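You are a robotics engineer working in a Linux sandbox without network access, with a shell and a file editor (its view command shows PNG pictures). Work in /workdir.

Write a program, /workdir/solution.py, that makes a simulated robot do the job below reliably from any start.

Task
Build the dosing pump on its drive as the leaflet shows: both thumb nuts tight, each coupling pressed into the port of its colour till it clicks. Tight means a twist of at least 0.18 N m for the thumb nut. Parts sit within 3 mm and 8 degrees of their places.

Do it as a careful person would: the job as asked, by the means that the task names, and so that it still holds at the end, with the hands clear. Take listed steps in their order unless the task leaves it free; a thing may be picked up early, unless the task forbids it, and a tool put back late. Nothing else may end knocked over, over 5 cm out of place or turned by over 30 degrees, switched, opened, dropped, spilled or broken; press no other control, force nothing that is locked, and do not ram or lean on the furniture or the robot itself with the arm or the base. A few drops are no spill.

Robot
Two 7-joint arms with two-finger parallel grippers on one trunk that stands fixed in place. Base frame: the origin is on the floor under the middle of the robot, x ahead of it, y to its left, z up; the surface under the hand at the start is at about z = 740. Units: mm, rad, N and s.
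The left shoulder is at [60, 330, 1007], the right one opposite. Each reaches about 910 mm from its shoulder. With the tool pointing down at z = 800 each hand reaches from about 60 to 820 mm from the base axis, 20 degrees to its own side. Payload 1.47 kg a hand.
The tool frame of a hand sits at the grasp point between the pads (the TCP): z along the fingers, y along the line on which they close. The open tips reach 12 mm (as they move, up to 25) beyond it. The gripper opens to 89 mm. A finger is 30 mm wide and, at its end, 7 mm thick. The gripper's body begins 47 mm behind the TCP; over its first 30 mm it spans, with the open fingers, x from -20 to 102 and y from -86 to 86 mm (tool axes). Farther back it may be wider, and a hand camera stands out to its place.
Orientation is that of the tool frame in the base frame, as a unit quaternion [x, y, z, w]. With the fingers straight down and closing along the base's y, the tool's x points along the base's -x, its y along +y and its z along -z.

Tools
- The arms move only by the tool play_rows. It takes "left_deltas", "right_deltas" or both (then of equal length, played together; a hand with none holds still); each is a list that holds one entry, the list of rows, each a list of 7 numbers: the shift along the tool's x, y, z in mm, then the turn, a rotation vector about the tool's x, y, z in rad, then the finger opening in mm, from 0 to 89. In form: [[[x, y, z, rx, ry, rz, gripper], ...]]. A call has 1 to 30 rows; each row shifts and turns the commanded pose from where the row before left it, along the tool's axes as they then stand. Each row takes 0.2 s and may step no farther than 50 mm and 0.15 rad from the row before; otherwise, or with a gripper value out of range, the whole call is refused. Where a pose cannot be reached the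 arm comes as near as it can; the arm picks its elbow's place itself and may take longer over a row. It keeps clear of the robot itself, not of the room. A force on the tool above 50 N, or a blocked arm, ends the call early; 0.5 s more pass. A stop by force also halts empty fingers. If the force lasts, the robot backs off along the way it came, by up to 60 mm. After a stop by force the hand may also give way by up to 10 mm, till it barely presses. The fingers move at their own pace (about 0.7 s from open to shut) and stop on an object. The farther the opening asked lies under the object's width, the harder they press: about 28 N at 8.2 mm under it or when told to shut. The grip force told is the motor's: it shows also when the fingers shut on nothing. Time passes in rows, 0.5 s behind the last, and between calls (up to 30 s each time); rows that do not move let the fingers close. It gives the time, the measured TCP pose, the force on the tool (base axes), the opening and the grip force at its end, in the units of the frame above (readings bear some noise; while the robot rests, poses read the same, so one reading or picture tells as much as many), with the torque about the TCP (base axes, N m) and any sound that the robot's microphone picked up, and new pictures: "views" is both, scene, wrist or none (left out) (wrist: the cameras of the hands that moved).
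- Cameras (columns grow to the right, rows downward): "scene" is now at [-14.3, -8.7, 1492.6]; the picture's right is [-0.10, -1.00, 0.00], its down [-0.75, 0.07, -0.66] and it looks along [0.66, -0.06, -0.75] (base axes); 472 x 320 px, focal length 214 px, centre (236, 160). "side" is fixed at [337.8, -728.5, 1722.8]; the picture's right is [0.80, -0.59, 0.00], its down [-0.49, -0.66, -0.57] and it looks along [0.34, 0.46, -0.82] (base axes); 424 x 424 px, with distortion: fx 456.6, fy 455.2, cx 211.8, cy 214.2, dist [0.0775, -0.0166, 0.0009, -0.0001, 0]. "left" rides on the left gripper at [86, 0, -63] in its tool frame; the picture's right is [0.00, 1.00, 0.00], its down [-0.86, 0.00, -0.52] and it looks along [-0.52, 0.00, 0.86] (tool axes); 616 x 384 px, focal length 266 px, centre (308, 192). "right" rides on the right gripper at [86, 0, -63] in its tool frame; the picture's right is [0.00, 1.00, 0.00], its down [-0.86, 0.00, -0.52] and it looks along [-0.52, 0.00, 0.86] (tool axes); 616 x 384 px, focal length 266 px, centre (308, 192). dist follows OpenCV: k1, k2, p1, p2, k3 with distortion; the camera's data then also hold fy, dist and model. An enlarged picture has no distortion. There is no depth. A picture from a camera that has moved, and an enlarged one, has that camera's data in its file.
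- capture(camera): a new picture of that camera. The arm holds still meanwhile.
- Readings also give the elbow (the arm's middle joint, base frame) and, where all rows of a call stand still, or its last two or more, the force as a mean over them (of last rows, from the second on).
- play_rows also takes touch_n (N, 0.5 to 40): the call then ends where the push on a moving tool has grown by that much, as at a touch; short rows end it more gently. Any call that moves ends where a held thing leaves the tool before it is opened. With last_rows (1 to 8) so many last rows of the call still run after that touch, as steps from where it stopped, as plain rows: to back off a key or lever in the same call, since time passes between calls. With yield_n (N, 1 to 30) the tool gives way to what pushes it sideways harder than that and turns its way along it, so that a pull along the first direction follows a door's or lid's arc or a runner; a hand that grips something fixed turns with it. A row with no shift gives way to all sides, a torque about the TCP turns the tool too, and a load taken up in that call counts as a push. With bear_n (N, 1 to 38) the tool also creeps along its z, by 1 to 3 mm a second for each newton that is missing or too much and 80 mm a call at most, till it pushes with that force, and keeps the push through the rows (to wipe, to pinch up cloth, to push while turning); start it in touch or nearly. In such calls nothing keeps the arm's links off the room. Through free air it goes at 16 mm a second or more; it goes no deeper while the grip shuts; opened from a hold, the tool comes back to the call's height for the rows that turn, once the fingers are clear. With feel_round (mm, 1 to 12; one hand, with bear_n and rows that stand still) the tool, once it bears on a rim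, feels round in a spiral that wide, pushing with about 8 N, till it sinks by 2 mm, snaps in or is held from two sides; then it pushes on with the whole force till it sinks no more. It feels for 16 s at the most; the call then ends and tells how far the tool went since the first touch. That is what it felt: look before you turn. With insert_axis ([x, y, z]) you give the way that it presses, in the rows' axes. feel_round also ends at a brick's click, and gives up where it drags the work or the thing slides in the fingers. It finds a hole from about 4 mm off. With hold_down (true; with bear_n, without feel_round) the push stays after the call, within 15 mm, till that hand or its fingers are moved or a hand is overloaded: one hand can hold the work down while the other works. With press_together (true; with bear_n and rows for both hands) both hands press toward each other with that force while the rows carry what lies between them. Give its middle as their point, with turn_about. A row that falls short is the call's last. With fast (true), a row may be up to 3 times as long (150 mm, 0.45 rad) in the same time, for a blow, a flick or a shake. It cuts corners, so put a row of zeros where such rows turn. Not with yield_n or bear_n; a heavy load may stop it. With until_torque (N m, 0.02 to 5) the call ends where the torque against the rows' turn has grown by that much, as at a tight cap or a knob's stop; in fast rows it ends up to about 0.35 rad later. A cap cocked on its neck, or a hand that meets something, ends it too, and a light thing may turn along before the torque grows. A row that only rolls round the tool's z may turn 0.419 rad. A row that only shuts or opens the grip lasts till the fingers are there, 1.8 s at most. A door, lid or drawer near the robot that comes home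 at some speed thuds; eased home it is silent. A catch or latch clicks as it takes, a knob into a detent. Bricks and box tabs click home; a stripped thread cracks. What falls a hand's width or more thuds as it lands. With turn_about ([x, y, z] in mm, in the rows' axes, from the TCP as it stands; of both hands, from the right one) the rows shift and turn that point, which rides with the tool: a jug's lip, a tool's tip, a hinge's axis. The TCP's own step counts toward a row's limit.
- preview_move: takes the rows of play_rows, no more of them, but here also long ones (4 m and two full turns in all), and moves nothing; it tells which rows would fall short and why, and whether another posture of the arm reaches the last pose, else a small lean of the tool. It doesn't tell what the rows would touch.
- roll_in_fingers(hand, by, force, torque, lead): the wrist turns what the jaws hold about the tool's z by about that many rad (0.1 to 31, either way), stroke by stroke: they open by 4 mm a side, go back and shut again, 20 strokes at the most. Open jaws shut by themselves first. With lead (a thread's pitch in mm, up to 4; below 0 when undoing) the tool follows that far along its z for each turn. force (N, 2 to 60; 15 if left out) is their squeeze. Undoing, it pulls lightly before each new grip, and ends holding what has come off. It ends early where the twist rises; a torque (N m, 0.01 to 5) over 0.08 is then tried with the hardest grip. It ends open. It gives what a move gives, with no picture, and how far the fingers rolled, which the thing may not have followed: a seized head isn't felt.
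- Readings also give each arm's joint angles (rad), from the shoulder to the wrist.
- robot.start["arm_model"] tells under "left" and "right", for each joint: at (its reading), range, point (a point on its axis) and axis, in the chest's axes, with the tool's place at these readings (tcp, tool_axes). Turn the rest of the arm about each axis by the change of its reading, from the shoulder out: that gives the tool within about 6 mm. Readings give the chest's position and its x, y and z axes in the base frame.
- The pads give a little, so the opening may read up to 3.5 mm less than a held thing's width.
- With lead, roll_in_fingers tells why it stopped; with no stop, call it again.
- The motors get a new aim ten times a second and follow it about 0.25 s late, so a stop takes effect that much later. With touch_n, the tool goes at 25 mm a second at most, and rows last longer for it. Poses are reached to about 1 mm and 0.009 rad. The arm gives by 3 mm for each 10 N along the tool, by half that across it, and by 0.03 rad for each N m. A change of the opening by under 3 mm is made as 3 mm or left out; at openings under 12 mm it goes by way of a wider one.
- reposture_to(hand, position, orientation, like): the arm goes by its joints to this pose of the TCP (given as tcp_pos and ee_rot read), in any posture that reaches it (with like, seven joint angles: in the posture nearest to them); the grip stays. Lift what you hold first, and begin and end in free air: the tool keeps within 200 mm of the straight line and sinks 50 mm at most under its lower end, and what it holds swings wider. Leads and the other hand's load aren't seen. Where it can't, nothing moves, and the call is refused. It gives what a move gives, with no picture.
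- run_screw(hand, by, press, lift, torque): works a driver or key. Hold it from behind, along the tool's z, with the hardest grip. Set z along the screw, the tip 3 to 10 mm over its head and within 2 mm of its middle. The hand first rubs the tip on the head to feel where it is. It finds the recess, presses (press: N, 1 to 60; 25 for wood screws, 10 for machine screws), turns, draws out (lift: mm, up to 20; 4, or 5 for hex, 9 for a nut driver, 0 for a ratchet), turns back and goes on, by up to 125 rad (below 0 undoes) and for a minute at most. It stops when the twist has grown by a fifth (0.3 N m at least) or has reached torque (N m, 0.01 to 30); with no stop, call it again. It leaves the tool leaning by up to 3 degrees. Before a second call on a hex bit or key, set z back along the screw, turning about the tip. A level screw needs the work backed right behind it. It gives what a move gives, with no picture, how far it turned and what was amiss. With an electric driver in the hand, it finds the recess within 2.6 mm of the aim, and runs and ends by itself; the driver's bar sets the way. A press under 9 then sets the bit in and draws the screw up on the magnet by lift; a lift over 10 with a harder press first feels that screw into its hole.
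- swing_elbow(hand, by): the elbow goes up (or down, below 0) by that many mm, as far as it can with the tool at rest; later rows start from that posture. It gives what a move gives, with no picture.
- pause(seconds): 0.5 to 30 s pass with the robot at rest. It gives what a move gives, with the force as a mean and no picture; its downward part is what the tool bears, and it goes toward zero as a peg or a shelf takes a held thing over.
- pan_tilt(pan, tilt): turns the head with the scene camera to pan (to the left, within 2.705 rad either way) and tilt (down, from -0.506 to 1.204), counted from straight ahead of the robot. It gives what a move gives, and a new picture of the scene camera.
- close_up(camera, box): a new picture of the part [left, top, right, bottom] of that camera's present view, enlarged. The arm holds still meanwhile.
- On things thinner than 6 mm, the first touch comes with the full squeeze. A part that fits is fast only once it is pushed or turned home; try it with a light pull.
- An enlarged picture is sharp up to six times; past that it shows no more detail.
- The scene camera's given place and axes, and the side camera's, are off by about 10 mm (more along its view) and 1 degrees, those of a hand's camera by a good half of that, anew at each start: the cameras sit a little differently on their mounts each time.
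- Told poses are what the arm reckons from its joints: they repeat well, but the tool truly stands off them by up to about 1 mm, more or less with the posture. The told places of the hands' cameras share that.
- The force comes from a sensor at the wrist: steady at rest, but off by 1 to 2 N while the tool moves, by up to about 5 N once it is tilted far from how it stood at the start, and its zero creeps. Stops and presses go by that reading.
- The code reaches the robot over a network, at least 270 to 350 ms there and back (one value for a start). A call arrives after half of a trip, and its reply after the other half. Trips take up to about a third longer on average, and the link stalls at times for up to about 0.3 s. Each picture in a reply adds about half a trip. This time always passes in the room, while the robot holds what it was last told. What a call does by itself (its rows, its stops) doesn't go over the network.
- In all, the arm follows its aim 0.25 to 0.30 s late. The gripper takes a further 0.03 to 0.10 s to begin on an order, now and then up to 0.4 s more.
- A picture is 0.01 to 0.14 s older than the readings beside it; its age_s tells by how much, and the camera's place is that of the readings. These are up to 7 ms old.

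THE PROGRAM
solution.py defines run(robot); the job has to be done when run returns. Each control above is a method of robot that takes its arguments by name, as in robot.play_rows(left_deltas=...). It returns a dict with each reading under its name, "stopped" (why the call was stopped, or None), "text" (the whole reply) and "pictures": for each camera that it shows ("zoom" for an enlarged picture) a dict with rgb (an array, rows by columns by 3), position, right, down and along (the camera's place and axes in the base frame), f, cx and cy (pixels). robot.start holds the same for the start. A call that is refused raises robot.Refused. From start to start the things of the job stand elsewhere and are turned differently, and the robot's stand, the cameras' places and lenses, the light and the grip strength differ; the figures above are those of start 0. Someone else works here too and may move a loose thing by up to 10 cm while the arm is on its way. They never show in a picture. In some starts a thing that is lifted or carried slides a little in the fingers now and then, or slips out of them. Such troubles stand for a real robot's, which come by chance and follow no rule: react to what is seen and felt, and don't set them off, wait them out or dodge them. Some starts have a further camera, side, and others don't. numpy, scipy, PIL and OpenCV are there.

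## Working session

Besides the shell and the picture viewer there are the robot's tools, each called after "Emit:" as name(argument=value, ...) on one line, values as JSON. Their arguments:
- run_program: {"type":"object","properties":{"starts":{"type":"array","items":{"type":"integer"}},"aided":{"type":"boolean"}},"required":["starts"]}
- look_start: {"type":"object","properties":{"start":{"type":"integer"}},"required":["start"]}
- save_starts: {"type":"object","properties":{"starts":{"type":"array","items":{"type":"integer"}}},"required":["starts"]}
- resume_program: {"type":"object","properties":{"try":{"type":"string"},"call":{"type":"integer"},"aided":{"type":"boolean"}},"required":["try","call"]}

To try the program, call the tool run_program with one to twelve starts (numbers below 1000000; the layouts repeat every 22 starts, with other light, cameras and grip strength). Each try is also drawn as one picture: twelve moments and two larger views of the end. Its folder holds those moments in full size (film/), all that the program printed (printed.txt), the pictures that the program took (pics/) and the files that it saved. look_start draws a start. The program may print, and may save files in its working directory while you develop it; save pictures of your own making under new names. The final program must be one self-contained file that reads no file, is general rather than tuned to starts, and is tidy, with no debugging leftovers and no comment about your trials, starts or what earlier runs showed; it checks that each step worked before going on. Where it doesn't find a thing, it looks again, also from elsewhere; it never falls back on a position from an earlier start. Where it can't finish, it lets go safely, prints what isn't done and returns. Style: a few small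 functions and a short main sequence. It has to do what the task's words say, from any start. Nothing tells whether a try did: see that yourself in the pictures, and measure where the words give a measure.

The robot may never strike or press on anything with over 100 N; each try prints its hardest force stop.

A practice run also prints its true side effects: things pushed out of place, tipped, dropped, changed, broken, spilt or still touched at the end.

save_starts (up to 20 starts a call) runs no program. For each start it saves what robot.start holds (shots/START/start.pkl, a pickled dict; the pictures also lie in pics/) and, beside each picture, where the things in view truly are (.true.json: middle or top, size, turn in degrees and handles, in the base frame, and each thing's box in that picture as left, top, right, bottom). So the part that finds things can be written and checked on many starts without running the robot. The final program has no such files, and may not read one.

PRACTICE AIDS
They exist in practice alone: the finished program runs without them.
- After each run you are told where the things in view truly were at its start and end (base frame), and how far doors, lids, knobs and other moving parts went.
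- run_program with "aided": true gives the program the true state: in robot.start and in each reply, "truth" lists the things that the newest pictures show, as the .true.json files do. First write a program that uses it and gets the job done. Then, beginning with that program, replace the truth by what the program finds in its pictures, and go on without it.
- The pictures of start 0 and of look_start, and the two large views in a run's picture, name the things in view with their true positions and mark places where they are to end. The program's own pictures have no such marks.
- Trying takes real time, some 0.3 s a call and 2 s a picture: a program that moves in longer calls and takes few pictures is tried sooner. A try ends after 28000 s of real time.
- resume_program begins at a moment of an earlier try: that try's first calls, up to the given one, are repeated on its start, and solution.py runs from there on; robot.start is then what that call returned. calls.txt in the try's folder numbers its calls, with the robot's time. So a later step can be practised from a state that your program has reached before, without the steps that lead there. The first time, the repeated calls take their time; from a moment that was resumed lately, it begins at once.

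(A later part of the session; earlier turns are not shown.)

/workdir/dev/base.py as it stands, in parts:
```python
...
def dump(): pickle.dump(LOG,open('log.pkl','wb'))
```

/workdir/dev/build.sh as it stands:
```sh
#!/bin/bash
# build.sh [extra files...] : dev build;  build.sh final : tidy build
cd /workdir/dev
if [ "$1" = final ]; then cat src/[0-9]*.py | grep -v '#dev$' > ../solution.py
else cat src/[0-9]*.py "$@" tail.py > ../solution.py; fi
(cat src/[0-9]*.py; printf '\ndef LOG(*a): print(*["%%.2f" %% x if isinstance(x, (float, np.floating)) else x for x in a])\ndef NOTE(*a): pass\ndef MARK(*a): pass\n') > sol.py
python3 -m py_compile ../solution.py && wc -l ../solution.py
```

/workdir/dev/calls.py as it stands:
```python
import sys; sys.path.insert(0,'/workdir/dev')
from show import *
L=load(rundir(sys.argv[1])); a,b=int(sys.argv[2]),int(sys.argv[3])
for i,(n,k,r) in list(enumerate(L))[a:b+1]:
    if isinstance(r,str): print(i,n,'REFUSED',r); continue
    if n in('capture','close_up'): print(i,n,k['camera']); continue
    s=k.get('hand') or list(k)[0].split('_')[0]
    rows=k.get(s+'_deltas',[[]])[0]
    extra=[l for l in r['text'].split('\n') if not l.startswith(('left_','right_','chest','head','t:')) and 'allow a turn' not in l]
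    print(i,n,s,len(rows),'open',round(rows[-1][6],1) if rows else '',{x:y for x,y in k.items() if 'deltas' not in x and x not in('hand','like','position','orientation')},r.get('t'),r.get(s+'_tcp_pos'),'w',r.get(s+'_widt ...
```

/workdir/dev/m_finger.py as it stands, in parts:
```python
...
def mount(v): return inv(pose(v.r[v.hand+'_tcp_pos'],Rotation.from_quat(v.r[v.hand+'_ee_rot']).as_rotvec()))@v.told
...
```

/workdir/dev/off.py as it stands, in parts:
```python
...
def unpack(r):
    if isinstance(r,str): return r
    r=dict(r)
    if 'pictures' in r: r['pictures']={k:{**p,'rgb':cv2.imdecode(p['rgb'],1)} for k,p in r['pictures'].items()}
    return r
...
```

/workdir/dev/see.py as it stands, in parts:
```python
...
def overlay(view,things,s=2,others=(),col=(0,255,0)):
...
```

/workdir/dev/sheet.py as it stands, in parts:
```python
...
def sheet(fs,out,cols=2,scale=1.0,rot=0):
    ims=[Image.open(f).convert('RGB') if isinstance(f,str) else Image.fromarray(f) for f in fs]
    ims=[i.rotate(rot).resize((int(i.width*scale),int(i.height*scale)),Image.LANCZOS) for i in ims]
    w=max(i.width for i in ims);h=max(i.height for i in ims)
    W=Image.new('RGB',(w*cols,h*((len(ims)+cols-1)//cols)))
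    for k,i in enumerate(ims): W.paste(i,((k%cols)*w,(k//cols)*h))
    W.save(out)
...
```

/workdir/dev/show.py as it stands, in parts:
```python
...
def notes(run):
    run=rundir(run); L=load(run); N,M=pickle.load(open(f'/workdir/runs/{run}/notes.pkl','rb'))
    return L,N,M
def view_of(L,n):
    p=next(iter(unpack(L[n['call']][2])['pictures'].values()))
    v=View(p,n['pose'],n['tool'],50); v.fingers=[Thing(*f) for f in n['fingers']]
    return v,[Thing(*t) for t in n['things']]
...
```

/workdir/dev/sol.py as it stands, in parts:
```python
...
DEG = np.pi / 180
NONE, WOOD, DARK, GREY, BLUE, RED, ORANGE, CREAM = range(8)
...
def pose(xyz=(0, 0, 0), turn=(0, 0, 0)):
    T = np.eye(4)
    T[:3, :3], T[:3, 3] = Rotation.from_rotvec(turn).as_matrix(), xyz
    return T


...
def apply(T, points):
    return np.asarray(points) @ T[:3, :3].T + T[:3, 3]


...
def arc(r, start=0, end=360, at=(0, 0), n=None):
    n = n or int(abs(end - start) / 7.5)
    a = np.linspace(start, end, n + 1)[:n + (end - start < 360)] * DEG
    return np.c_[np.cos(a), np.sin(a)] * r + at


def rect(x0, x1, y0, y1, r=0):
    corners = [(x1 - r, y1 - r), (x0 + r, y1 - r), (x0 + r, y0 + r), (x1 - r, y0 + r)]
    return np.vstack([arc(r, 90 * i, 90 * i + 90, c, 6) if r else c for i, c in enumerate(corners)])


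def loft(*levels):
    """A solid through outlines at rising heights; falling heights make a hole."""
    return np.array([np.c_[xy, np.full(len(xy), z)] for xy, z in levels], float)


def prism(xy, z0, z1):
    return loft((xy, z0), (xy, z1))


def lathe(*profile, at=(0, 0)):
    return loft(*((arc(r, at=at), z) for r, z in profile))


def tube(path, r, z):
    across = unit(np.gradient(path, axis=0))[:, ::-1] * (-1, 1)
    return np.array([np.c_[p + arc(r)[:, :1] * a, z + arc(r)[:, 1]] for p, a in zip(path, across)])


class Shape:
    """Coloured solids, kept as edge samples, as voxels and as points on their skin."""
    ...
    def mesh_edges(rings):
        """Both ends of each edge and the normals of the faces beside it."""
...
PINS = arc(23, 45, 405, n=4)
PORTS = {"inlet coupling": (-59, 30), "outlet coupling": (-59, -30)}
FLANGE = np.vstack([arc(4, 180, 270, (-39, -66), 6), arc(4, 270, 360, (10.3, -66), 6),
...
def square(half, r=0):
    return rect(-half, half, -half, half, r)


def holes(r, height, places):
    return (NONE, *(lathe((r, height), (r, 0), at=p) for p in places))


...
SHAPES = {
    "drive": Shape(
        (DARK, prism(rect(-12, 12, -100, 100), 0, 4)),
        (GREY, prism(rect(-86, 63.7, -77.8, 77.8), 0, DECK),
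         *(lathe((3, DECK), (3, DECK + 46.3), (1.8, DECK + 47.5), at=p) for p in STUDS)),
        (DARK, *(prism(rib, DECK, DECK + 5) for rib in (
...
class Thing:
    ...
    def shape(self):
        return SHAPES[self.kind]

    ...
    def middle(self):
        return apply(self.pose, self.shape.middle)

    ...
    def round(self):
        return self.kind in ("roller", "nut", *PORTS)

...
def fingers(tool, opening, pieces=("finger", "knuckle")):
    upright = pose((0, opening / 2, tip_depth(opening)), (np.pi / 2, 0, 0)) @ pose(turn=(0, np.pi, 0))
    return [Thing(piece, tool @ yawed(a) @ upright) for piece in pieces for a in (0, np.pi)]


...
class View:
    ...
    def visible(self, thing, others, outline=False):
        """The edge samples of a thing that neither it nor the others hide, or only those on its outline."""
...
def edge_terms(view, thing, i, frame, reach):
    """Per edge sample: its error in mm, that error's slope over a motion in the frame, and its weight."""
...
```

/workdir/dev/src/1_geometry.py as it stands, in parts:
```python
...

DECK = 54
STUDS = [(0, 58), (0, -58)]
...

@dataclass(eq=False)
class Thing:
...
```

View /tmp/s.png

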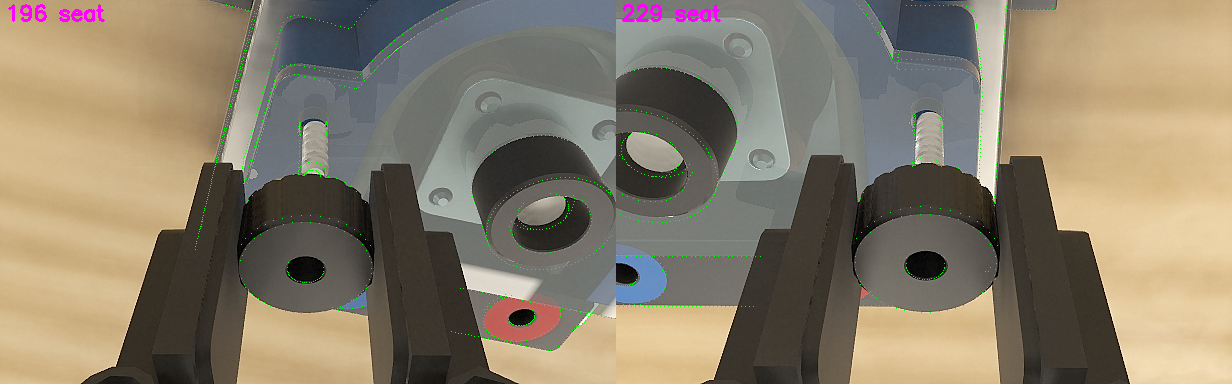

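```bash
cd /workdir; cat dev/ba.py dev/off.py dev/truth.py dev/resume.py; head -c 1500 shots/0/pics/000_scene.true.json; ls shots/0/pics
```

```text
import pickle,sys,cv2,numpy as np
sys.path.insert(0,'dev')
from see import *
from sheet import sheet
np.set_printoptions(precision=2,suppress=True,linewidth=170)
def load(run):
    L=pickle.load(open(f'runs/{run}/log.pkl','rb')); V={}
    for n,h,r in L:
        v=View(r['pictures']['zoom']); v.hand=h; v.name=n; v.r=r; V[n]=v
    return V
def P6(x): return pose(x[:3],x[3:]/100)
def ba(views,make,dims,fixed,T0,eye,reaches,eye_sig=5,free=(0,1,5),vsig=(.4,.2),skip=None,verbose=True,fsig=1e-4):
    names=[k for k in dims if k not in fixed]
    nv=len(views); nd=len(names)
    x=np.zeros(12+6+nd+6*nv+1)
    sig=np.r_[[eye_sig]*3,[eye_sig/4]*3,[eye_sig]*3,[eye_sig/4]*3,[50 if i in free else 1e-4 for i in range(6)],[2]*nd,([vsig[0]]*3+[vsig[1]]*3)*nv,fsig]
    def D(x): return {**dims,**{k:dims[k]+x[18+i] for i,k in enumerate(names)}}
    def cam(x,j):
        v=views[j]; v.f=v.r['pictures']['zoom']['f']*(1+x[-1]/100); h=0 if v.hand=='left' else 6
        return v.told@P6(x[18+nd+6*j:24+nd+6*j])@eye[v.hand]@P6(x[h:h+6])
    def obj(x): return T0@P6(x[12:18])
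    for reach in reaches:
        sh=Shape(make(**D(x)))
        dP=[]
        for i in range(nd):
            y=x.copy(); y[18+i]+=.01; dP.append((Shape(make(**D(y)),counts=sh.counts,voxels=False).P-sh.P)/.01)
        H=np.diag(1/sig**2); g=-x/sig**2; rms=[]
        for j,v in enumerate(views):
            v.T=cam(x,j); T=obj(x); e=v.T[:3,3]
            i=sh.edges(apply(inv(T),e))
            if skip is not None: i=i[~skip(sh,i)]
            P=apply(T,sh.P[i]); uv=v.pix(P)
            ok=v.within(uv)&~hidden(P,e,[(sh,T)]); i=i[ok]; P=P[ok]; uv=uv[ok]
            tv=v.pix(apply(T,sh.P[i]+sh.T[i]*.1))-uv; n=unit(tv)[:,::-1]*[1,-1]
            scale=v.f/np.median(apply(inv(v.T),P)[:,2])
            r=max(1.5,reach*scale)
            off,st=v.search(uv,n,r)
            w=np.minimum(st/20,1)**2*(st>4)/(1+(off/(r*.5))**2)**2*sh.L[i]/1.5/(0.25*r)**2
            J=np.zeros((len(i),len(x))); h=0 if v.hand=='left' else 6
            for k in list(range(h,h+6))+list(range(12,18))+list(range(18+nd+6*j,24+nd+6*j))+[len(x)-1]:
                y=x.copy(); y[k]+=.01; v.T=cam(y,j); J[:,k]=((v.pix(apply(obj(y),sh.P[i]))-uv)*n).sum(1)/.01
            v.T=cam(x,j)
            for k in range(nd): J[:,18+k]=((v.pix(apply(T,sh.P[i]+dP[k][i]*.01))-uv)*n).sum(1)/.01
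            H+=J.T@(J*w[:,None]); g+=J.T@(w*off); rms.append(np.sqrt((w*off**2).sum()/w.sum())/scale)
        x=x+np.linalg.solve(H,g)
    sd=np.sqrt(np.diag(inv(H)))
    for j,v in enumerate(views): v.T=cam(x,j)
    E={'left':eye['left']@P6(x[:6]),'right':eye['right']@P6(x[6:12])}
    if verbose:
        print('rms',np.array(rms)); print('eye d',x[:12],'\n sd',sd[:12]); T=obj(x); print('pose',T[:3,3],np.degrees(Rotation.from_matrix(T[:3,:3]).as_rotvec()))
        print(', '.join(f'{k}={D(x)[k]:.2f}' for k in names))
        if verbose>1: print(x[18+nd:-1].reshape(-1,6),'f%',x[-1],sd[-1])
    return D(x),obj(x),E,Shape(make(**D(x)))
import sys,pickle,glob,cv2,numpy as np
sys.path.insert(0,'/workdir/dev')
from sheet import sheet
from truth import truth
np.set_printoptions(precision=2,suppress=True,linewidth=170)
def unpack(r):
    if isinstance(r,str): return r
    r=dict(r)
    if 'pictures' in r: r['pictures']={k:{**p,'rgb':cv2.imdecode(p['rgb'],1)} for k,p in r['pictures'].items()}
    return r
def load(run): return pickle.load(open(f'/workdir/runs/{run}/log.pkl','rb'))
class End(BaseException): pass
class Replay:
    """Feeds the recorded replies back, in order of each call's name."""
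    class Refused(Exception): pass
    def __init__(s,run,upto=10**9):
        s.log=load(run); s.start=unpack(s.log[0][2]); s.i=0; s.upto=upto
    def __getattr__(s,name):
        def call(**kw):
            s.i+=1
            if s.i>=len(s.log) or s.i>s.upto: raise End('end of log')
            n,k,r=s.log[s.i]
            if n!=name: raise End(f'call {s.i}: {name} but log has {n}')
            if isinstance(r,str): raise s.Refused(r)
            s.last=unpack(r); return s.last
        return call
def overlay(view,things,s=2,others=(),gamma=1,col=(0,255,0)):
    from sol import apply
    im=cv2.resize((255*(view.rgb/255.)**gamma).astype(np.uint8),None,fx=s,fy=s,interpolation=cv2.INTER_CUBIC)
    for t in things:
        i=view.visible(t,[o for o in list(things)+list(others) if o is not t])
        for u in view.pixels(apply(t.pose,t.shape.points[i])):
            x,y=np.round((u+.5)*s-.5).astype(int); im[y:y+1+(s>1),x:x+1+(s>1)]=col
    return im
import json,glob,numpy as np
def truth(n):
    out=[]
    for f in glob.glob(f'/workdir/shots/{n}/pics/*.true.json'):
        for t in json.load(open(f))['things']:
            if not any(t['name']==o['name'] and np.linalg.norm(np.subtract(t['centre'],o['centre']))<4 for o in out): out.append(t)
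    return out
if __name__=='__main__':
    for n in range(24):
        T=truth(n)
        print(n,' | '.join(f"{t['name'].split()[-1][:3] if 'coupling'!=t['name'].split()[-1] else t['name'][:3]} {t['centre'][0]:.0f},{t['centre'][1]:.0f}"+(f",{t['yaw']:.0f}" if t['name'].split()[-1] not in('roller','nut') else '') for t in sorted(T,key=lambda t:t['name'])))
"""resume.py run step -> builds solution.py that goes on after that step; prints try and call"""
import sys,base64,subprocess
from show import *
L,N,M=notes(sys.argv[1]); m=next(m for m in M if m['step']==int(sys.argv[2]))
for a in m['arms']:
    a['lens']={k:v for k,v in a.get('lens',L[0][2]['pictures'].get(a['name'])).items() if k!='rgb'} if 'lens' not in a else {k:v for k,v in a['lens'].items() if k!='rgb'}
open('/tmp/res.py','w').write('\nRESUME = %r\n'%base64.b64encode(pickle.dumps(m)))
subprocess.run(['/workdir/dev/build.sh','/tmp/res.py',*sys.argv[3:]]); print(rundir(sys.argv[1]),m['call'])
{"time_s": 0.0, "things": [{"name": "pump rotor", "centre": [767.0, -26.0, 753.0], "size": [64.0, 64.0, 26.0], "yaw": 16.0, "tilt": 0, "foot_top_z": [740.0, 766.0], "box": [218, 136, 231, 147]}, {"name": "pump roller", "centre": [493.0, -6.0, 748.0], "size": [18.0, 18.0, 16.0], "yaw": -146.0, "tilt": 0, "foot_top_z": [740.0, 756.0]}, {"name": "pump roller", "centre": [762.0, 278.0, 748.0], "size": [18.0, 18.0, 16.0], "yaw": 8.0, "tilt": 0, "foot_top_z": [740.0, 756.0]}, {"name": "pump roller", "centre": [684.0, 204.0, 748.0], "size": [18.0, 18.0, 16.0], "yaw": -94.0, "tilt": 0, "foot_top_z": [740.0, 756.0]}, {"name": "rotor plate", "centre": [647.0, 151.0, 750.0], "size": [43.0, 43.0, 20.0], "yaw": -177.0, "tilt": 0, "foot_top_z": [740.0, 760.0], "box": [183, 158, 194, 167]}, {"name": "pump housing", "centre": [541.0, -414.0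, 753.0], "size": [140.0, 96.0, 27.0], "yaw": 110.0, "tilt": 0, "foot_top_z": [740.0, 767.0], "box": [296, 156, 329, 180]}, {"name": "tube cassette", "centre": [692.0, -618.0, 752.0], "size": [100.0, 116.0, 24.0], "yaw": 88.0, "tilt": 0, "foot_top_z": [740.0, 764.0], "box": [330, 134, 355, 152]}, {"name": "pump cover", "centre": [785.0, -371.0, 750.0], "size": [140.0, 96.0, 20.0], "yaw": -88.0, "tilt": 0, "foot_top_z": [740.0, 760.0]}, {"name": "thumb nut", "centre": [556.0, -85.0, 749.0], "size": [26.0, 26.0, 17.0], "yaw": 77.0, "tilt": 0, "foot_top_z": [740.0, 757.0], "box": [238, 170, 244, 176]}, {"name": "thumb nut", "centre": [550.0, 7.0, 749.0], "siz000_left.json
000_left.png
000_left.true.json
000_right.json
000_right.png
000_right.true.json
000_scene.json
000_scene.png
000_scene.true.json
000_side.json
000_side.png
000_side.true.json
```

```bash
cd /workdir; cat > dev/ba2.py <<'E'
import sys; sys.path.insert(0,'/workdir/dev')
from show import *
import sol, scipy.sparse as sp, scipy.sparse.linalg as spl
from types import SimpleNamespace as NS
D0=dict(deck=55,dx0=-86,dx1=63.7,dy=77.8,sh=47.5,sr=3,sy=58,stip=1.8,sc=1.2,rx0=-78,rx1=-74.5,ry=19.5,rh=5,qx0=-72.6,qx1=-48.5,qy0=51.7,qy1=54.8,
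 shs=4,shh=18.3,shc=1.5,sht=2.5,
 ror=32,rod=4,rhub=7.2,rhh=20.5,pr=2.5,ph=26,pR=23,rhole=4.4,
 lr=9,lh=16,lc=.6,lhole=2.9,lcs=4.15,
 pls=23.3,plr=7,plt=3.5,pkr=8,pkh=20,pkc=2,pkt=6,plh=3.1,
 fx0=-43,fx1=14.3,fy=70,fR=53.5,hr=42.5,hh=27,hhole=3.4,
 cx0=-73,cx1=-45,cy=50,ch=23.5,cp=24,cpr=12.5,cpx=-59,cpy=30,chole=4.2,tR=37,tr=4,tz=11.6,
 ct=4.5,chr=15,chh=20,cir=10,
 nr0=7.5,nz=5,nr=12.9,nrt=12.9,nh=17,nhole=3.3,
 kr=8.4,kh=18,kn=3.55,kb1=22,kb2=27,kbr=4.5,kbs=3.1,kt=33,kp=14,kpr=4,
 zrotor=0,zroller=4,zplate=21,zcover=27,znut=31.5,
 f1=14.6,f2=-1.15,f3=2,f4=15.8,f5=0,f6=6.9,f7=7.6,f8=-8.1,f9=13.9)
def make(d):
    d=NS(**d); K=d.deck; ST=[(0,d.sy),(0,-d.sy)]; PI=arc(d.pR,45,405,n=4); PO=[(d.cpx,d.cpy),(d.cpx,-d.cpy)]
    FL=np.vstack([arc(4,180,270,(d.fx0+4,4-d.fy),6),arc(4,270,360,(d.fx1-4,4-d.fy),6),arc(d.fR,-74.5,74.5,n=30),arc(4,0,90,(d.fx1-4,d.fy-4),6),arc(4,90,180,(d.fx0+4,d.fy-4),6)])
    cp=lambda c:[(GREY,lathe((d.kpr-1,-d.kp),(d.kpr,1-d.kp),(d.kpr,0))),(c,lathe((d.kr-.6,0),(d.kr,.6),(d.kr,d.kh-.6),(d.kr-.6,d.kh),(d.kn,d.kh),(d.kn,d.kb1),(d.kbr,d.kb1),(d.kbs,d.kb2),(d.kbr,d.kb2),(d.kbs,d.kt)))]
    return {"drive":[(GREY,prism(rect(d.dx0,d.dx1,-d.dy,d.dy),0,K),*(lathe((d.sr,K),(d.sr,K+d.sh-d.sc),(d.stip,K+d.sh),at=p) for p in ST)),
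        (DARK,*(prism(r,K,K+d.rh) for r in (rect(d.rx0,d.rx1,-d.ry,d.ry),rect(d.qx0,d.qx1,d.qy0,d.qy1),rect(d.qx0,d.qx1,-d.qy1,-d.qy0))))],
    "shaft":[(GREY,loft((square(d.shs),0),(square(d.shs),d.shh-d.shc),(square(d.sht),d.shh)))],
    "rotor":[(DARK,lathe((d.ror,0),(d.ror,d.rod)),prism(square(d.rhub,2),d.rod,d.rhh),*(lathe((d.pr,d.rod),(d.pr,d.ph-1.2),(1.3,d.ph),at=p) for p in PI)),(NONE,prism(square(d.rhole),d.rhh,0))],
    "roller":[(ORANGE,lathe((d.lr-d.lc,0),(d.lr,d.lc),(d.lr,d.lh-d.lc),(d.lr-d.lc,d.lh))),(NONE,lathe((d.lcs,d.lh),(d.lhole,d.lh-1.2),(d.lhole,1.2),(d.lcs,0)))],
    "plate":[(GREY,prism(square(d.pls,d.plr),0,d.plt),lathe((d.pkr,d.plt),(d.pkr,d.pkh-d.pkc),(d.pkt,d.pkh))),holes(d.plh,d.plt,PI)],
    "housing":[(BLUE,prism(np.vstack([FL,(d.fx0,d.hr),arc(d.hr,90,-90,n=36),(d.fx0,-d.hr)]),0,d.hh)),holes(d.hhole,d.hh,ST)],
    "cassette":[(CREAM,tube(np.vstack([(-45,-d.tR),arc(d.tR,-90,90),(-45,d.tR)]),d.tr,d.tz)),(DARK,prism(rect(d.cx0,d.cx1,-d.cy,d.cy,3),0,d.ch)),*((c,lathe((d.cpr,23),(d.cpr,d.cp),at=p)) for c,p in zip((BLUE,RED),PO)),holes(d.chole,d.cp,PO)],
    "cover":[(GREY,prism(FL,0,d.ct)),(DARK,lathe((d.chr,d.ct),(d.chr,d.chh))),holes(3.4,d.ct,ST),holes(d.cir,d.chh,[(0,0)])],
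    "nut":[(DARK,lathe((d.nr0,0),(d.nr0,d.nz),(d.nr,d.nz),(d.nrt,d.nh))),holes(d.nhole,d.nh,[(0,0)])],
    "inlet coupling":cp(BLUE),"outlet coupling":cp(RED),
    "finger":[(DARK,prism(rect(-d.f1,d.f1,-38,d.f2,2.8),0,d.f3),prism(rect(-d.f4,d.f4,-39,d.f5,3.6),d.f3,d.f6),prism(rect(-d.f7,d.f7,-44,d.f8,5.3),d.f6,d.f9))]}
def pts(col,count=None):
    a,b=(np.vstack(c) for c in list(zip(*(Shape.mesh_edges(s) for _,*g in col for s in g)))[:2])
    if count is None: count=np.maximum(1,np.round(norm(b-a,axis=1)/1.2)).astype(int)
    k=np.repeat(np.arange(len(a)),count); sh=np.concatenate([(np.arange(n)+.5)/n for n in count])
    return a[k]+sh[:,None]*(b-a)[k],count
Z={'drive':[],'shaft':['deck'],'rotor':['deck','zrotor'],'roller':['deck','zrotor','zroller'],'plate':['deck','zrotor','zplate'],'housing':['deck'],'cassette':['deck'],'cover':['deck','zcover'],'nut':['deck','znut']}
FIXED=dict(zrotor=.01,sy=.01,lh=.01,nh=.01,ph=.01,pkh=.01,hh=.01,cp=.01,chh=.01,ror=.01,zcover=.01)
names=list(D0); sig=[FIXED.get(k,1.) for k in names]; idx={k:i for i,k in enumerate(names)}; blocks={}
def blk(key,s):
    if key not in blocks: blocks[key]=np.arange(len(sig),len(sig)+6); sig.extend(s)
    return blocks[key]
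P6=lambda x:pose(x[:3],x[3:]); e=1e-5
obs=[]
for run in sys.argv[2:]:
    L,N,M=notes(run); table=[]; told={}; mount={}
    for a in M[0]['arms']: mount[a['name']]=a['mount']
    drive=[t for t in M[5]['things'] if t[0]=='drive'][0][1].copy(); drive[2,3]=740
    for n in N:
        if n['call'] is None or n['tag'] in('trouble','survey'): continue
        v,things=view_of(L,n); hand=L[n['call']][1]['camera']; grp=n['call']-(n['tag']=='seat' and L[n['call']][0]=='capture')
        o=NS(v=v,tool=n['tool'],mount=mount[hand],m=blk((run,hand),[2,2,2,.01,.01,.01]),n=blk((run,grp),[.5,.5,.5,.002,.002,.002]),items=[],rest=[],tag=n['tag'],run=run,call=n['call'])
        back=n['tool']@mount[hand]@inv(n['pose'])
        d0=[t for t in things if t.kind=='drive'][0].pose
        for j,t in enumerate(things):
            if norm(t.middle-v.eye)>330: continue
            if t.kind in('leaflet','holder') or (t.on and t.kind in PORTS) or (t.on and t.kind=='nut' and run not in('18_0','18_1')): o.rest.append(t); continue
            if t.on:
                T=drive@inv(d0)@t.pose; T[2,3]=740
                b=blk((run,'drive'),[3,3,.3,e,e,.03]) if t.kind=='drive' else blk((run,grp,j),[1,1,e,e,e,e if t.round else .05])
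                o.items.append(NS(kind=t.kind,T=T,b=b,z=Z[t.kind],hand=False))
            elif n['tag'] in('lifted','seat') and norm(t.middle-n['tool'][:3,3])<95 and t.middle[2]>768:
                F=pose((0,0,12)); H=inv(n['tool'])@t.pose
                o.items.append(NS(kind=t.kind,T=H,F=F,b=blk((run,grp,j),[2,.3,2,.01,.04,.04]),z=[],hand=True))
            elif n['tag']=='hover' and j==0:
                T=t.pose.copy(); T[2,3]=740+8.4*t.lying
                o.items.append(NS(kind=t.kind,T=T,F=pose(t.middle),b=blk((run,grp,j),[2,2,.2,e,e,e if t.round and not t.lying else .05]),z=[],hand=False))
            else: o.rest.append(t)
        for j,f in enumerate(v.fingers[:2]):
            o.items.append(NS(kind='finger',T=inv(n['tool'])@f.pose,b=blk((run,grp,'f',j),[.02,.1,.5,.005,e,e]),z=[],hand=True))
        o.rest+=v.fingers[2:]; v.fingers=[]; obs.append(o)
sig=np.array(sig); x=np.zeros(len(sig)); print(len(obs),len(x),flush=True)
for it,reach in enumerate((1.5,1,.7,.5,.4,.3,.3,.3)):
    d={k:D0[k]+x[i] for k,i in idx.items()}; mk=make(d); base={k:pts(c) for k,c in mk.items()}
    for k,c in mk.items(): SHAPES[k]=Shape(*c)
    dP={k:{} for k in mk}
    for name in names:
        for k,c in make({**d,name:d[name]+.01}).items():
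            q=(pts(c,base[k][1])[0]-base[k][0])/.01
            if abs(q).max()>1e-6: dP[k][idx[name]]=q
    H=np.diag(1/sig**2); g=-x/sig**2; stat={}
    for o in obs:
        v=o.v; tool=o.tool@P6(x[o.n]); v.pose=tool@P6(x[o.m])@o.mount; v.eye=v.pose[:3,3]; v.smoothed={}; o.things=[]
        for t in o.items:
            pre=tool if t.hand else pose((0,0,sum(d[k] for k in t.z))); F=getattr(t,'F',t.T)
            t.frame=pre@F; o.things.append(Thing(t.kind,pre@F@P6(x[t.b])@inv(F)@t.T))
        for t,th in zip(o.items,o.things):
            i=v.visible(th,[q for q in o.things if q is not th]+o.rest)
            if len(i)<5: continue
            err,s0,trust,used=edge_terms(v,th,i,np.eye(4),reach); P=apply(th.pose,th.shape.points[i]); s=s0[:,:3]
            def wrt(F): a=s@F[:3,:3]; return np.c_[a,np.cross(apply(inv(F),P),a)]
            cols=[t.b,o.m]; J=[wrt(t.frame),-wrt(tool)]
            if not t.hand: cols.append(o.n); J.append(-wrt(tool))
            dd={k:((s@th.pose[:3,:3])*q[i]).sum(1) for k,q in dP[t.kind].items()}
            for k in t.z: dd[idx[k]]=dd.get(idx[k],0)+s[:,2]
            cols.append(list(dd)); J.append(np.array(list(dd.values())).T)
            c=np.concatenate(cols).astype(int); J=np.hstack(J); w=trust*th.shape.lengths[i]/15/(.06+.08*used)**2
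            H[np.ix_(c,c)]+=J.T*w@J; g[c]+=J.T@(w*err); stat.setdefault(t.kind,[]).append(trust@th.shape.lengths[i]/th.shape.lengths[i].sum())
    x=x+spl.spsolve(sp.csc_matrix(H),g); print(reach,{k:round(np.mean(s),2) for k,s in stat.items()},flush=True)
d={k:D0[k]+x[i] for k,i in idx.items()}; print(', '.join(f'{k}={d[k]:.2f}({d[k]-D0[k]:+.1f})' for k in names))
for k,b in blocks.items():
    if len(k)==2 and isinstance(k[1],str): print(k,x[b][:3],x[b][3:]/DEG)
print('view noise',np.array([x[o.n] for o in obs]).mean(0)*[1,1,1,57,57,57],np.array([x[o.n] for o in obs]).std(0)*[1,1,1,57,57,57])
pickle.dump((d,[(o.run,o.call,o.tag,o.v.pose,[(t.kind,t.pose) for t in o.things]) for o in obs]),open(sys.argv[1],'wb'))
E
export OMP_NUM_THREADS=1; (python3 dev/ba2.py /tmp/baA.pkl 18_0 18_2 18_11 > /tmp/baA.txt 2>&1 &  python3 dev/ba2.py /tmp/baB.pkl 18_1 18_3 18_21 > /tmp/baB.txt 2>&1; wait); sed 's/np.float64//g' /tmp/baA.txt | (head -2; tail -12); sed 's/np.float64//g' /tmp/baB.txt | tail -12
```

```text
214 9875
1.5 {'rotor': (0.49), 'drive': (0.38), 'finger': (0.45), 'shaft': (0.42), 'roller': (0.48), 'plate': (0.48), 'housing': (0.43), 'cassette': (0.5), 'cover': (0.42), 'nut': (0.54), 'inlet coupling': (0.67), 'outlet coupling': (0.65)}
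218 10235bash:  3839 Killed                     python3 dev/ba2.py /tmp/baB.pkl 18_1 18_3 18_21 > /tmp/baB.txt 2>&1
```

```bash
cd /workdir; cat /tmp/baA.txt | tail -5 | cut -c1-300; python3 - <<'E'
import re
s=open('dev/ba2.py').read()
s=s.replace("H=np.diag(1/sig**2); g=","HH=[]; g=")
s=s.replace("H[np.ix_(c,c)]+=J.T*w@J;","HH.append((np.repeat(c,len(c)),np.tile(c,len(c)),(J.T*w@J).ravel()));")
s=s.replace("x=x+spl.spsolve(sp.csc_matrix(H),g);","r_,c_,v_=map(np.concatenate,zip(*HH)); x=x+spl.spsolve(sp.csc_matrix((v_,(r_,c_)),shape=(len(x),)*2)+sp.diags(1/sig**2).tocsc(),g);")
s=s.replace("    r_,c_,v_","        v.smoothed={}\n    r_,c_,v_").replace("round(np.mean(s),2)","round(float(np.mean(s)),2)")
open('dev/ba2.py','w').write(s)
E
export OMP_NUM_THREADS=1; (python3 dev/ba2.py /tmp/baA.pkl 18_0 18_2 18_11 > /tmp/baA.txt 2>&1 &  python3 dev/ba2.py /tmp/baB.pkl 18_1 18_3 18_21 > /tmp/baB.txt 2>&1; wait);  tail -12 /tmp/baA.txt; tail -12 /tmp/baB.txt
```

```text
('18_2', 'left') [ 0.02 -0.04  0.24] [0.16 0.11 0.06]
('18_11', 'left') [-0.17  0.05  0.19] [-0.02  0.08  0.  ]
('18_11', 'drive') [ 0.06  0.32 -0.32] [ 0.   -0.    0.07]
('18_11', 'right') [-0.2  -0.    0.25] [ 0.03  0.02 -0.03]
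view noise [-0.05  0.07 -0.29  0.01  0.   -0.  ] [0.46 0.35 0.52 0.1  0.15 0.08]
0.3 {'rotor': 0.47, 'drive': 0.49, 'finger': 0.54, 'shaft': 0.4, 'roller': 0.45, 'plate': 0.5, 'housing': 0.5, 'cassette': 0.62, 'cover': 0.46, 'nut': 0.51, 'inlet coupling': 0.48, 'outlet coupling': 0.46}
deck=54.78(-0.2), dx0=-85.54(+0.5), dx1=63.58(-0.1), dy=77.67(-0.1), sh=47.39(-0.1), sr=2.76(-0.2), sy=58.01(+0.0), stip=2.03(+0.2), sc=0.91(-0.3), rx0=-78.07(-0.1), rx1=-75.05(-0.6), ry=19.65(+0.2), rh=4.48(-0.5), qx0=-72.56(+0.0), qx1=-48.92(-0.4), qy0=51.53(-0.2), qy1=55.00(+0.2), shs=3.59(-0.4), shh=17.98(-0.3), shc=1.17(-0.3), sht=2.65(+0.1), ror=31.99(-0.0), rod=3.35(-0.6), rhub=7.30(+0.1), rhh=20.20(-0.3), pr=2.40(-0.1), ph=25.99(-0.0), pR=23.09(+0.1), rhole=4.42(+0.0), lr=8.85(-0.1), lh=15.99(-0.0), lc=0.18(-0.4), lhole=2.73(-0.2), lcs=4.06(-0.1), pls=23.42(+0.1), plr=7.14(+0.1), plt=3.51(+0.0), pkr=7.95(-0.0), pkh=19.99(-0.0), pkc=2.44(+0.4), pkt=6.06(+0.1), plh=3.09(-0.0), fx0=-42.77(+0.2), fx1=13.83(-0.5), fy=69.62(-0.4), fR=53.23(-0.3), hr=42.43(-0.1), hh=26.96(-0.0), hhole=3.37(-0.0), cx0=-72.78(+0.2), cx1=-45.00(-0.0), cy=49.91(-0.1), ch=23.40(-0.1), cp=23.98(-0.0), cpr=12.55(+0.1), cpx=-58.90(+0.1), cpy=30.04(+0.0), chole=3.94(-0.3), tR=37.27(+0.3), tr=4.00(+0.0), tz=11.72(+0.1), ct=5.25(+0.7), chr=14.62(-0.4), chh=19.99(-0.0), cir=8.93(-1.1), nr0=7.32(-0.2), nz=6.06(+1.1), nr=12.66(-0.2), nrt=12.22(-0.7), nh=17.00(-0.0), nhole=3.16(-0.1), kr=8.30(-0.1), kh=17.83(-0.2), kn=3.43(-0.1), kb1=22.03(+0.0), kb2=27.02(+0.0), kbr=4.50(-0.0), kbs=3.14(+0.0), kt=32.88(-0.1), kp=13.98(-0.0), kpr=3.93(-0.1), zrotor=-0.00(-0.0), zroller=3.97(-0.0), zplate=20.72(-0.3), zcover=26.99(-0.0), znut=31.48(-0.0), f1=14.55(-0.1), f2=-1.05(+0.1), f3=2.02(+0.0), f4=15.61(-0.2), f5=0.30(+0.3), f6=6.95(+0.0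), f7=7.27(-0.3), f8=-7.62(+0.5), f9=13.97(+0.1)
('18_0', 'left') [ 0.25  0.04 -0.19] [ 0.05  0.23 -0.02]
('18_0', 'drive') [0.33 0.03 0.15] [-0.    0.   -0.18]
('18_0', 'right') [ 0.5   0.01 -0.54] [-0.03  0.47 -0.03]
('18_2', 'right') [0.2  0.07 0.05] [ 0.09  0.17 -0.02]
('18_2', 'drive') [0.24 0.17 0.03] [-0. -0.  0.]
('18_2', 'left') [ 0.02 -0.04  0.24] [0.16 0.11 0.06]
('18_11', 'left') [-0.17  0.05  0.19] [-0.02  0.08  0.  ]
('18_11', 'drive') [ 0.06  0.32 -0.32] [ 0.   -0.    0.07]
('18_11', 'right') [-0.2  -0.    0.25] [ 0.03  0.02 -0.03]
view noise [-0.05  0.07 -0.29  0.01  0.   -0.  ] [0.46 0.35 0.52 0.1  0.15 0.08]
0.3 {'rotor': 0.56, 'finger': 0.57, 'drive': 0.51, 'shaft': 0.38, 'roller': 0.49, 'plate': 0.54, 'housing': 0.57, 'cassette': 0.61, 'cover': 0.5, 'nut': 0.5, 'inlet coupling': 0.52, 'outlet coupling': 0.51}
deck=54.79(-0.2), dx0=-85.53(+0.5), dx1=63.50(-0.2), dy=77.64(-0.2), sh=47.60(+0.1), sr=2.82(-0.2), sy=57.99(-0.0), stip=1.90(+0.1), sc=0.56(-0.6), rx0=-77.83(+0.2), rx1=-74.93(-0.4), ry=19.69(+0.2), rh=4.75(-0.2), qx0=-72.42(+0.2), qx1=-48.81(-0.3), qy0=51.57(-0.1), qy1=54.95(+0.2), shs=3.49(-0.5), shh=18.11(-0.2), shc=1.13(-0.4), sht=2.67(+0.2), ror=32.00(-0.0), rod=3.47(-0.5), rhub=7.23(+0.0), rhh=20.19(-0.3), pr=2.46(-0.0), ph=26.00(-0.0), pR=23.10(+0.1), rhole=4.48(+0.1), lr=8.97(-0.0), lh=15.99(-0.0), lc=0.45(-0.1), lhole=2.76(-0.1), lcs=4.09(-0.1), pls=23.40(+0.1), plr=7.15(+0.2), plt=3.77(+0.3), pkr=7.90(-0.1), pkh=19.99(-0.0), pkc=2.21(+0.2), pkt=6.01(+0.0), plh=3.10(-0.0), fx0=-42.79(+0.2), fx1=13.90(-0.4), fy=69.74(-0.3), fR=53.32(-0.2), hr=42.49(-0.0), hh=26.95(-0.1), hhole=3.37(-0.0), cx0=-72.85(+0.2), cx1=-45.03(-0.0), cy=49.94(-0.1), ch=23.40(-0.1), cp=23.98(-0.0), cpr=12.53(+0.0), cpx=-58.95(+0.0), cpy=30.03(+0.0), chole=3.92(-0.3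), tR=37.26(+0.3), tr=4.01(+0.0), tz=11.83(+0.2), ct=5.19(+0.7), chr=14.63(-0.4), chh=19.98(-0.0), cir=8.86(-1.1), nr0=7.32(-0.2), nz=6.03(+1.0), nr=12.64(-0.3), nrt=12.32(-0.6), nh=17.00(-0.0), nhole=3.14(-0.2), kr=8.17(-0.2), kh=17.93(-0.1), kn=3.49(-0.1), kb1=21.92(-0.1), kb2=26.91(-0.1), kbr=4.50(-0.0), kbs=3.14(+0.0), kt=32.92(-0.1), kp=13.87(-0.1), kpr=3.87(-0.1), zrotor=0.00(+0.0), zroller=4.23(+0.2), zplate=20.88(-0.1), zcover=26.99(-0.0), znut=32.18(+0.7), f1=14.55(-0.1), f2=-1.07(+0.1), f3=2.04(+0.0), f4=15.56(-0.2), f5=0.28(+0.3), f6=6.96(+0.1), f7=7.35(-0.3), f8=-7.69(+0.4), f9=13.95(+0.0)
('18_1', 'right') [ 0.53  0.01 -0.49] [-0.05  0.17 -0.02]
('18_1', 'drive') [0.41 0.09 0.21] [-0.    0.    0.13]
('18_1', 'left') [ 0.29 -0.04 -0.35] [-0.08  0.16 -0.03]
('18_3', 'right') [-0.14 -0.08  0.31] [-0.05  0.11 -0.  ]
('18_3', 'drive') [-0.2   0.28 -0.21] [0.   0.   0.56]
('18_3', 'left') [-0.16 -0.01  0.24] [-0.04  0.05  0.01]
('18_21', 'right') [-0.4  -0.03  0.56] [-0.05  0.29  0.01]
('18_21', 'drive') [ 0.24 -0.06 -0.25] [0.   0.   0.01]
('18_21', 'left') [-0.1  -0.01  0.14] [ 0.01  0.19 -0.03]
view noise [-0.09 -0.07 -0.38 -0.01  0.01  0.  ] [0.34 0.34 0.53 0.09 0.1  0.07]
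```

```bash
cd /workdir/dev; cat ed.py; python3 - <<'E'
s=open('src/1_geometry.py').read()
a=s.index('DECK = 54'); b=s.index('@dataclass(eq=False)')
s=s[:a]+'''DECK = 55
STUDS = [(0, 58), (0, -58)]
PINS = arc(23, 45, 405, n=4)
PORTS = {"inlet coupling": (-59, 30), "outlet coupling": (-59, -30)}
FLANGE = np.vstack([arc(4, 180, 270, (-38.8, -65.7), 6), arc(4, 270, 360, (9.9, -65.7), 6),
                    arc(53.3, -74.8, 74.8, n=30), arc(4, 0, 90, (9.9, 65.7), 6), arc(4, 90, 180, (-38.8, 65.7), 6)])


def square(half, r=0):
    return rect(-half, half, -half, half, r)


def holes(r, height, places):
    return (NONE, *(lathe((r, height), (r, 0), at=p) for p in places))


def coupling(colour):
    body = lathe((7.7, 0), (8.3, 0.6), (8.3, 17.3), (7.7, 17.9), (3.5, 17.9), (3.5, 22),
                 (4.5, 22), (3.15, 27), (4.5, 27), (3.15, 32.9))
    return Shape((GREY, lathe((2.9, -13.9), (3.9, -12.9), (3.9, 0))), (colour, body))


SHAPES = {
    "drive": Shape(
        (DARK, prism(rect(-12, 12, -100, 100), 0, 4)),
        (GREY, prism(rect(-85.5, 63.5, -77.7, 77.7), 0, DECK - 0.2),
         *(lathe((2.8, DECK), (2.8, DECK + 46.5), (2, DECK + 47.3), at=p) for p in STUDS)),
        (DARK, *(prism(rib, DECK, DECK + 4.4) for rib in (
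            rect(-78, -75, -19.7, 19.7), rect(-72.5, -48.9, 51.5, 55), rect(-72.5, -48.9, -55, -51.5))))),
    "shaft": Shape((GREY, loft((square(3.55), 0), (square(3.55), 16.7), (square(2.65), 17.9)))),
    "rotor": Shape(
        (DARK, lathe((32, 0), (32, 3.4)), prism(square(7.3, 2), 3.4, 20.2),
         *(lathe((2.45, 3.4), (2.45, 24.8), (1.3, 26), at=p) for p in PINS)),
        (NONE, prism(square(4.45), 20.2, 0))),
    "roller": Shape(
        (ORANGE, lathe((8.5, 0), (8.9, 0.4), (8.9, 15.6), (8.5, 16))),
        (NONE, lathe((4.1, 16), (2.75, 14.8), (2.75, 1.2), (4.1, 0)))),
    "plate": Shape(
        (GREY, prism(square(23.4, 7.1), 0, 3.6), lathe((7.9, 3.6), (7.9, 17.7), (6, 20))), holes(3.1, 3.6, PINS)),
    "housing": Shape(
        (BLUE, prism(np.vstack([FLANGE, (-42.8, 42.5), arc(42.5, 90, -90, n=36), (-42.8, -42.5)]), 0, 27)),
        holes(3.4, 27, STUDS)),
    "cassette": Shape(
        (CREAM, tube(np.vstack([(-45, -37.3), arc(37.3, -90, 90), (-45, 37.3)]), 4, 11.8)),
        (DARK, prism(rect(-72.8, -45, -50, 50, 3), 0, 23.4)),
        *((c, lathe((12.5, 23), (12.5, 24), at=p)) for c, p in zip((BLUE, RED), PORTS.values())),
        holes(3.95, 24, PORTS.values())),
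    "cover": Shape(
        (GREY, prism(FLANGE, 0, 5.1)), (DARK, lathe((14.6, 5.1), (14.6, 20))),
        holes(3.4, 5.1, STUDS), holes(8.9, 20, [(0, 0)])),
    "nut": Shape((DARK, lathe((7.3, 0), (7.3, 6), (12.65, 6), (12.3, 17))), holes(3.15, 17, [(0, 0)])),
    "inlet coupling": coupling(BLUE),
    "outlet coupling": coupling(RED),
    "holder": Shape((GREY, prism(rect(-20, 20, -50, 50, 3), 0, 22)), holes(4.8, 22, [(0, 28), (0, -28)])),
    "leaflet": Shape((GREY, loft((rect(0, 130, -180, 180), 0), (rect(126, 130, -180, 180), 265))), cell=2),
    "finger": Shape((DARK, prism(rect(-14.55, 14.55, -38, -1.05, 2.8), 0, 2),
                     prism(rect(-15.6, 15.6, -39, 0.3, 3.6), 2, 6.95),
                     prism(rect(-7.3, 7.3, -44, -7.65, 5.3), 6.95, 13.95))),
    "knuckle": Shape((DARK, loft((rect(-18, 18, -75, -40), 0), (rect(-18, 18, -75, -33), 8),
                                 (rect(-18, 18, -75, -33), 18), (rect(-18, 18, -75, -55), 42)))),
}


'''+s[b:]
open('src/1_geometry.py','w').write(s)
E
./build.sh; cd ..; grep -H -B4 TROUBLE runs/018*/dev.txt | grep -v swing | grep -v 'start21' | cut -c9-190; grep -H '  seen' runs/018*/dev.txt | awk '$4<1.0' | cut -c9-150
```

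```text
def sub(f,a,b):
    p='/workdir/dev/src/'+f; s=open(p).read(); assert s.count(a)==1,(f,a,s.count(a)); open(p,'w').write(s.replace(a,b))
1191 ../solution.py
_start1/dev.txt-[63] roller [515.14 239.37 747.98] right cost 2.87 lean 10.00 direct
_start1/dev.txt-[69]   seen 1.45 [515.85 238.86 747.79] [ 0.71 -0.51 -0.19]
_start1/dev.txt-[71]   grip 8.10 18 [-0.6  0.1 -0.5]
_start1/dev.txt:[71] TROUBLE the roller is not in the fingers

_start2/dev.txt-[109] plate [504.98 261.57 749.91] right cost 1.78 lean 15.00 direct
_start2/dev.txt-[111]   seen 1.51 [506.54 261.12 749.82] [ 1.56 -0.44 -0.08]
_start2/dev.txt-[113]   grip 15.90 16 [-0.3 -0.6 -0.1]
_start2/dev.txt-[115]   load 0.41 [-1.18 -0.54  1.73] [0.64 0.6  0.36] [0.32 0.43 0.3  0.28]
_start2/dev.txt:[116] TROUBLE the right arm did not arrive (stopped in row 4 (right hand): the held thing left the tool; the commanded pose is now the measured one)

_start2/dev.txt-[174]   find cassette [(1.26, [533.0, -479.0, 752.0])]
_start2/dev.txt-[174] cassette [ 532.55 -478.57  752.06] right cost 3.29 lean 10.00 direct
_start2/dev.txt-[176]   seen 1.50 [ 532.63 -478.31  752.02] [ 0.08  0.26 -0.04]
_start2/dev.txt-[178]   grip 28.10 28 [ 0.6  0.1 -0.3]
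_start2/dev.txt:[179] TROUBLE lost the cassette



_start3/dev.txt-[138]   away [ 0.2 -0.4 -0.9] None
_start3/dev.txt-[139] cassette [ 851.17 -301.83  751.41] right cost 5.75 lean 25.00 direct
_start3/dev.txt-[141]   seen -0.08 [ 851.14 -301.76  751.41] [-0.03  0.08 -0.  ]
_start3/dev.txt-[141]   find cassette []
_start3/dev.txt:[141] TROUBLE the cassette is not where it was

_start3/dev.txt-[244] inlet coupling [685.7   88.22 747.58] left cost 17.60 lean 10.00 relay
_start3/dev.txt-[248]   seen 1.22 [686.56  88.13 747.62] [ 0.85 -0.09  0.04]
_start3/dev.txt-[250]   grip 37.60 47.00 [0.2 0.2 2.8]
_start3/dev.txt:[250] TROUBLE the inlet coupling is not in the fingers

_start3/dev.txt-[273]   find inlet coupling [(1.09, [686.0, 91.0, 747.0])]
_start3/dev.txt-[273]   find outlet coupling [(1.3, [817.0, 352.0, 748.0])]
_start3/dev.txt-[273] inlet coupling [686.03  90.59 747.45] left cost 15.52 lean 0.00 relay
_start3/dev.txt-[275]   seen 1.21 [686.56  90.58 747.54] [ 0.53 -0.01  0.09]
_start3/dev.txt:[276] TROUBLE the hand met something on its way down to the inlet coupling
```

```bash
cd /workdir; python3 dev/calls.py 18_1 68 74 | cut -c1-220; python3 dev/calls.py 18_2 113 119 | cut -c1-220;  python3 dev/calls.py 18_2 177 182 | cut -c1-220; cat > dev/multi.py <<'E'
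"""multi.py cols scale run:call ... overlays from several runs"""
import sys; sys.path.insert(0,'/workdir/dev')
from show import *
ims=[]; cache={}
for a in sys.argv[3:]:
    r,cs=a.split(':'); L,N,M=notes(r)
    for c in cs.split(','):
        ns=[n for n in N if n['call']==int(c)]
        if ns:
            v,things=view_of(L,ns[-1]); im=overlay(v,[t for t in things if norm(t.middle-v.eye)<450],1,gamma=.75)
        else: im=np.ascontiguousarray((255*(next(iter(unpack(L[int(c)][2])['pictures'].values()))['rgb']/255.)**.75).astype(np.uint8))
        cv2.putText(im,f"{r} {c}",(5,20),0,.7,(255,0,255),2); ims.append(im)
sheet(ims,'/tmp/s.png',int(sys.argv[1]),float(sys.argv[2]))
E
python3 dev/multi.py 3 0.8 18_1:69,72 18_2:117,180 18_3:141,248,251 18_21:242,245
```

```text
68 play_rows right 13 open 27.0 {} 177.2 [506.8, 232.1, 815.8] w 26.7 g 0.0 F [-0.4, -0.2, -0.6]  []
69 capture right
70 play_rows right 12 open 27.0 {'touch_n': 3} 180.9 [508.1, 231.5, 771.1] w 26.7 g 0.1 F [-0.5, 0.2, -0.5]  []
71 play_rows right 3 open 9.0 {} 182.6 [508.1, 231.5, 771.1] w 8.1 g 0.1 F [-0.6, 0.1, -0.5]  []
72 capture right
73 play_rows right 3 open 14.1 {} 184.6 [508.1, 231.5, 771.1] w 13.9 g 0.0 F [-0.6, 0.3, -0.5]  []
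74 play_rows right 8 open 14.1 {'touch_n': 4} 187.1 [508.1, 231.3, 801.3] w 13.9 g 0.1 F [-0.3, -0.2, -0.8]  []
113 play_rows right 3 open 7.0 {} 301.4 [504.0, 259.0, 775.0] w 15.9 g 20.0 F [-0.3, -0.6, -0.1]  []
114 play_rows right 4 open 7.0 {} 303.0 [504.0, 259.3, 809.7] w 15.9 g 20.7 F [0.1, -0.5, -0.7]  []
115 close_up right
116 play_rows right 30 open 7.0 {} 305.4 [439.1, 258.5, 811.0] w 7.8 g 0.0 F [0.5, -0.3, -0.2]  ['stopped in row 4 (right hand): the held thing left the tool; the commanded pose is now the measured one']
117 capture right
118 play_rows right 3 open 13.8 {} 307.5 [439.3, 258.7, 811.0] w 13.7 g 0.1 F [0.0, -0.4, -0.3]  []
119 play_rows right 8 open 13.8 {'touch_n': 4} 310.0 [438.8, 258.7, 840.8] w 13.7 g 0.0 F [0.0, -0.5, -0.2]  []
177 play_rows right 12 open 37.0 {'touch_n': 3} 465.8 [490.0, -482.6, 774.8] w 36.3 g 0.1 F [0.4, 0.2, -0.3]  []
178 play_rows right 3 open 19.0 {} 467.4 [489.9, -482.6, 774.8] w 28.1 g 24.5 F [0.6, 0.1, -0.3]  []
179 play_rows right 4 open 19.0 {} 468.9 [489.8, -482.5, 809.7] w 18.5 g 0.1 F [0.2, 0.1, 0.0]  ['stopped in row 4 (right hand): the held thing left the tool; the commanded pose is now the measured one']
180 capture right
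181 play_rows right 3 open 24.5 {} 471.0 [489.8, -482.5, 809.8] w 24.4 g 0.0 F [0.4, 0.2, -0.4]  []
182 play_rows right 8 open 24.5 {'touch_n': 4} 473.5 [489.2, -482.4, 840.2] w 24.4 g 0.0 F [0.6, 0.1, -0.3]  []
```

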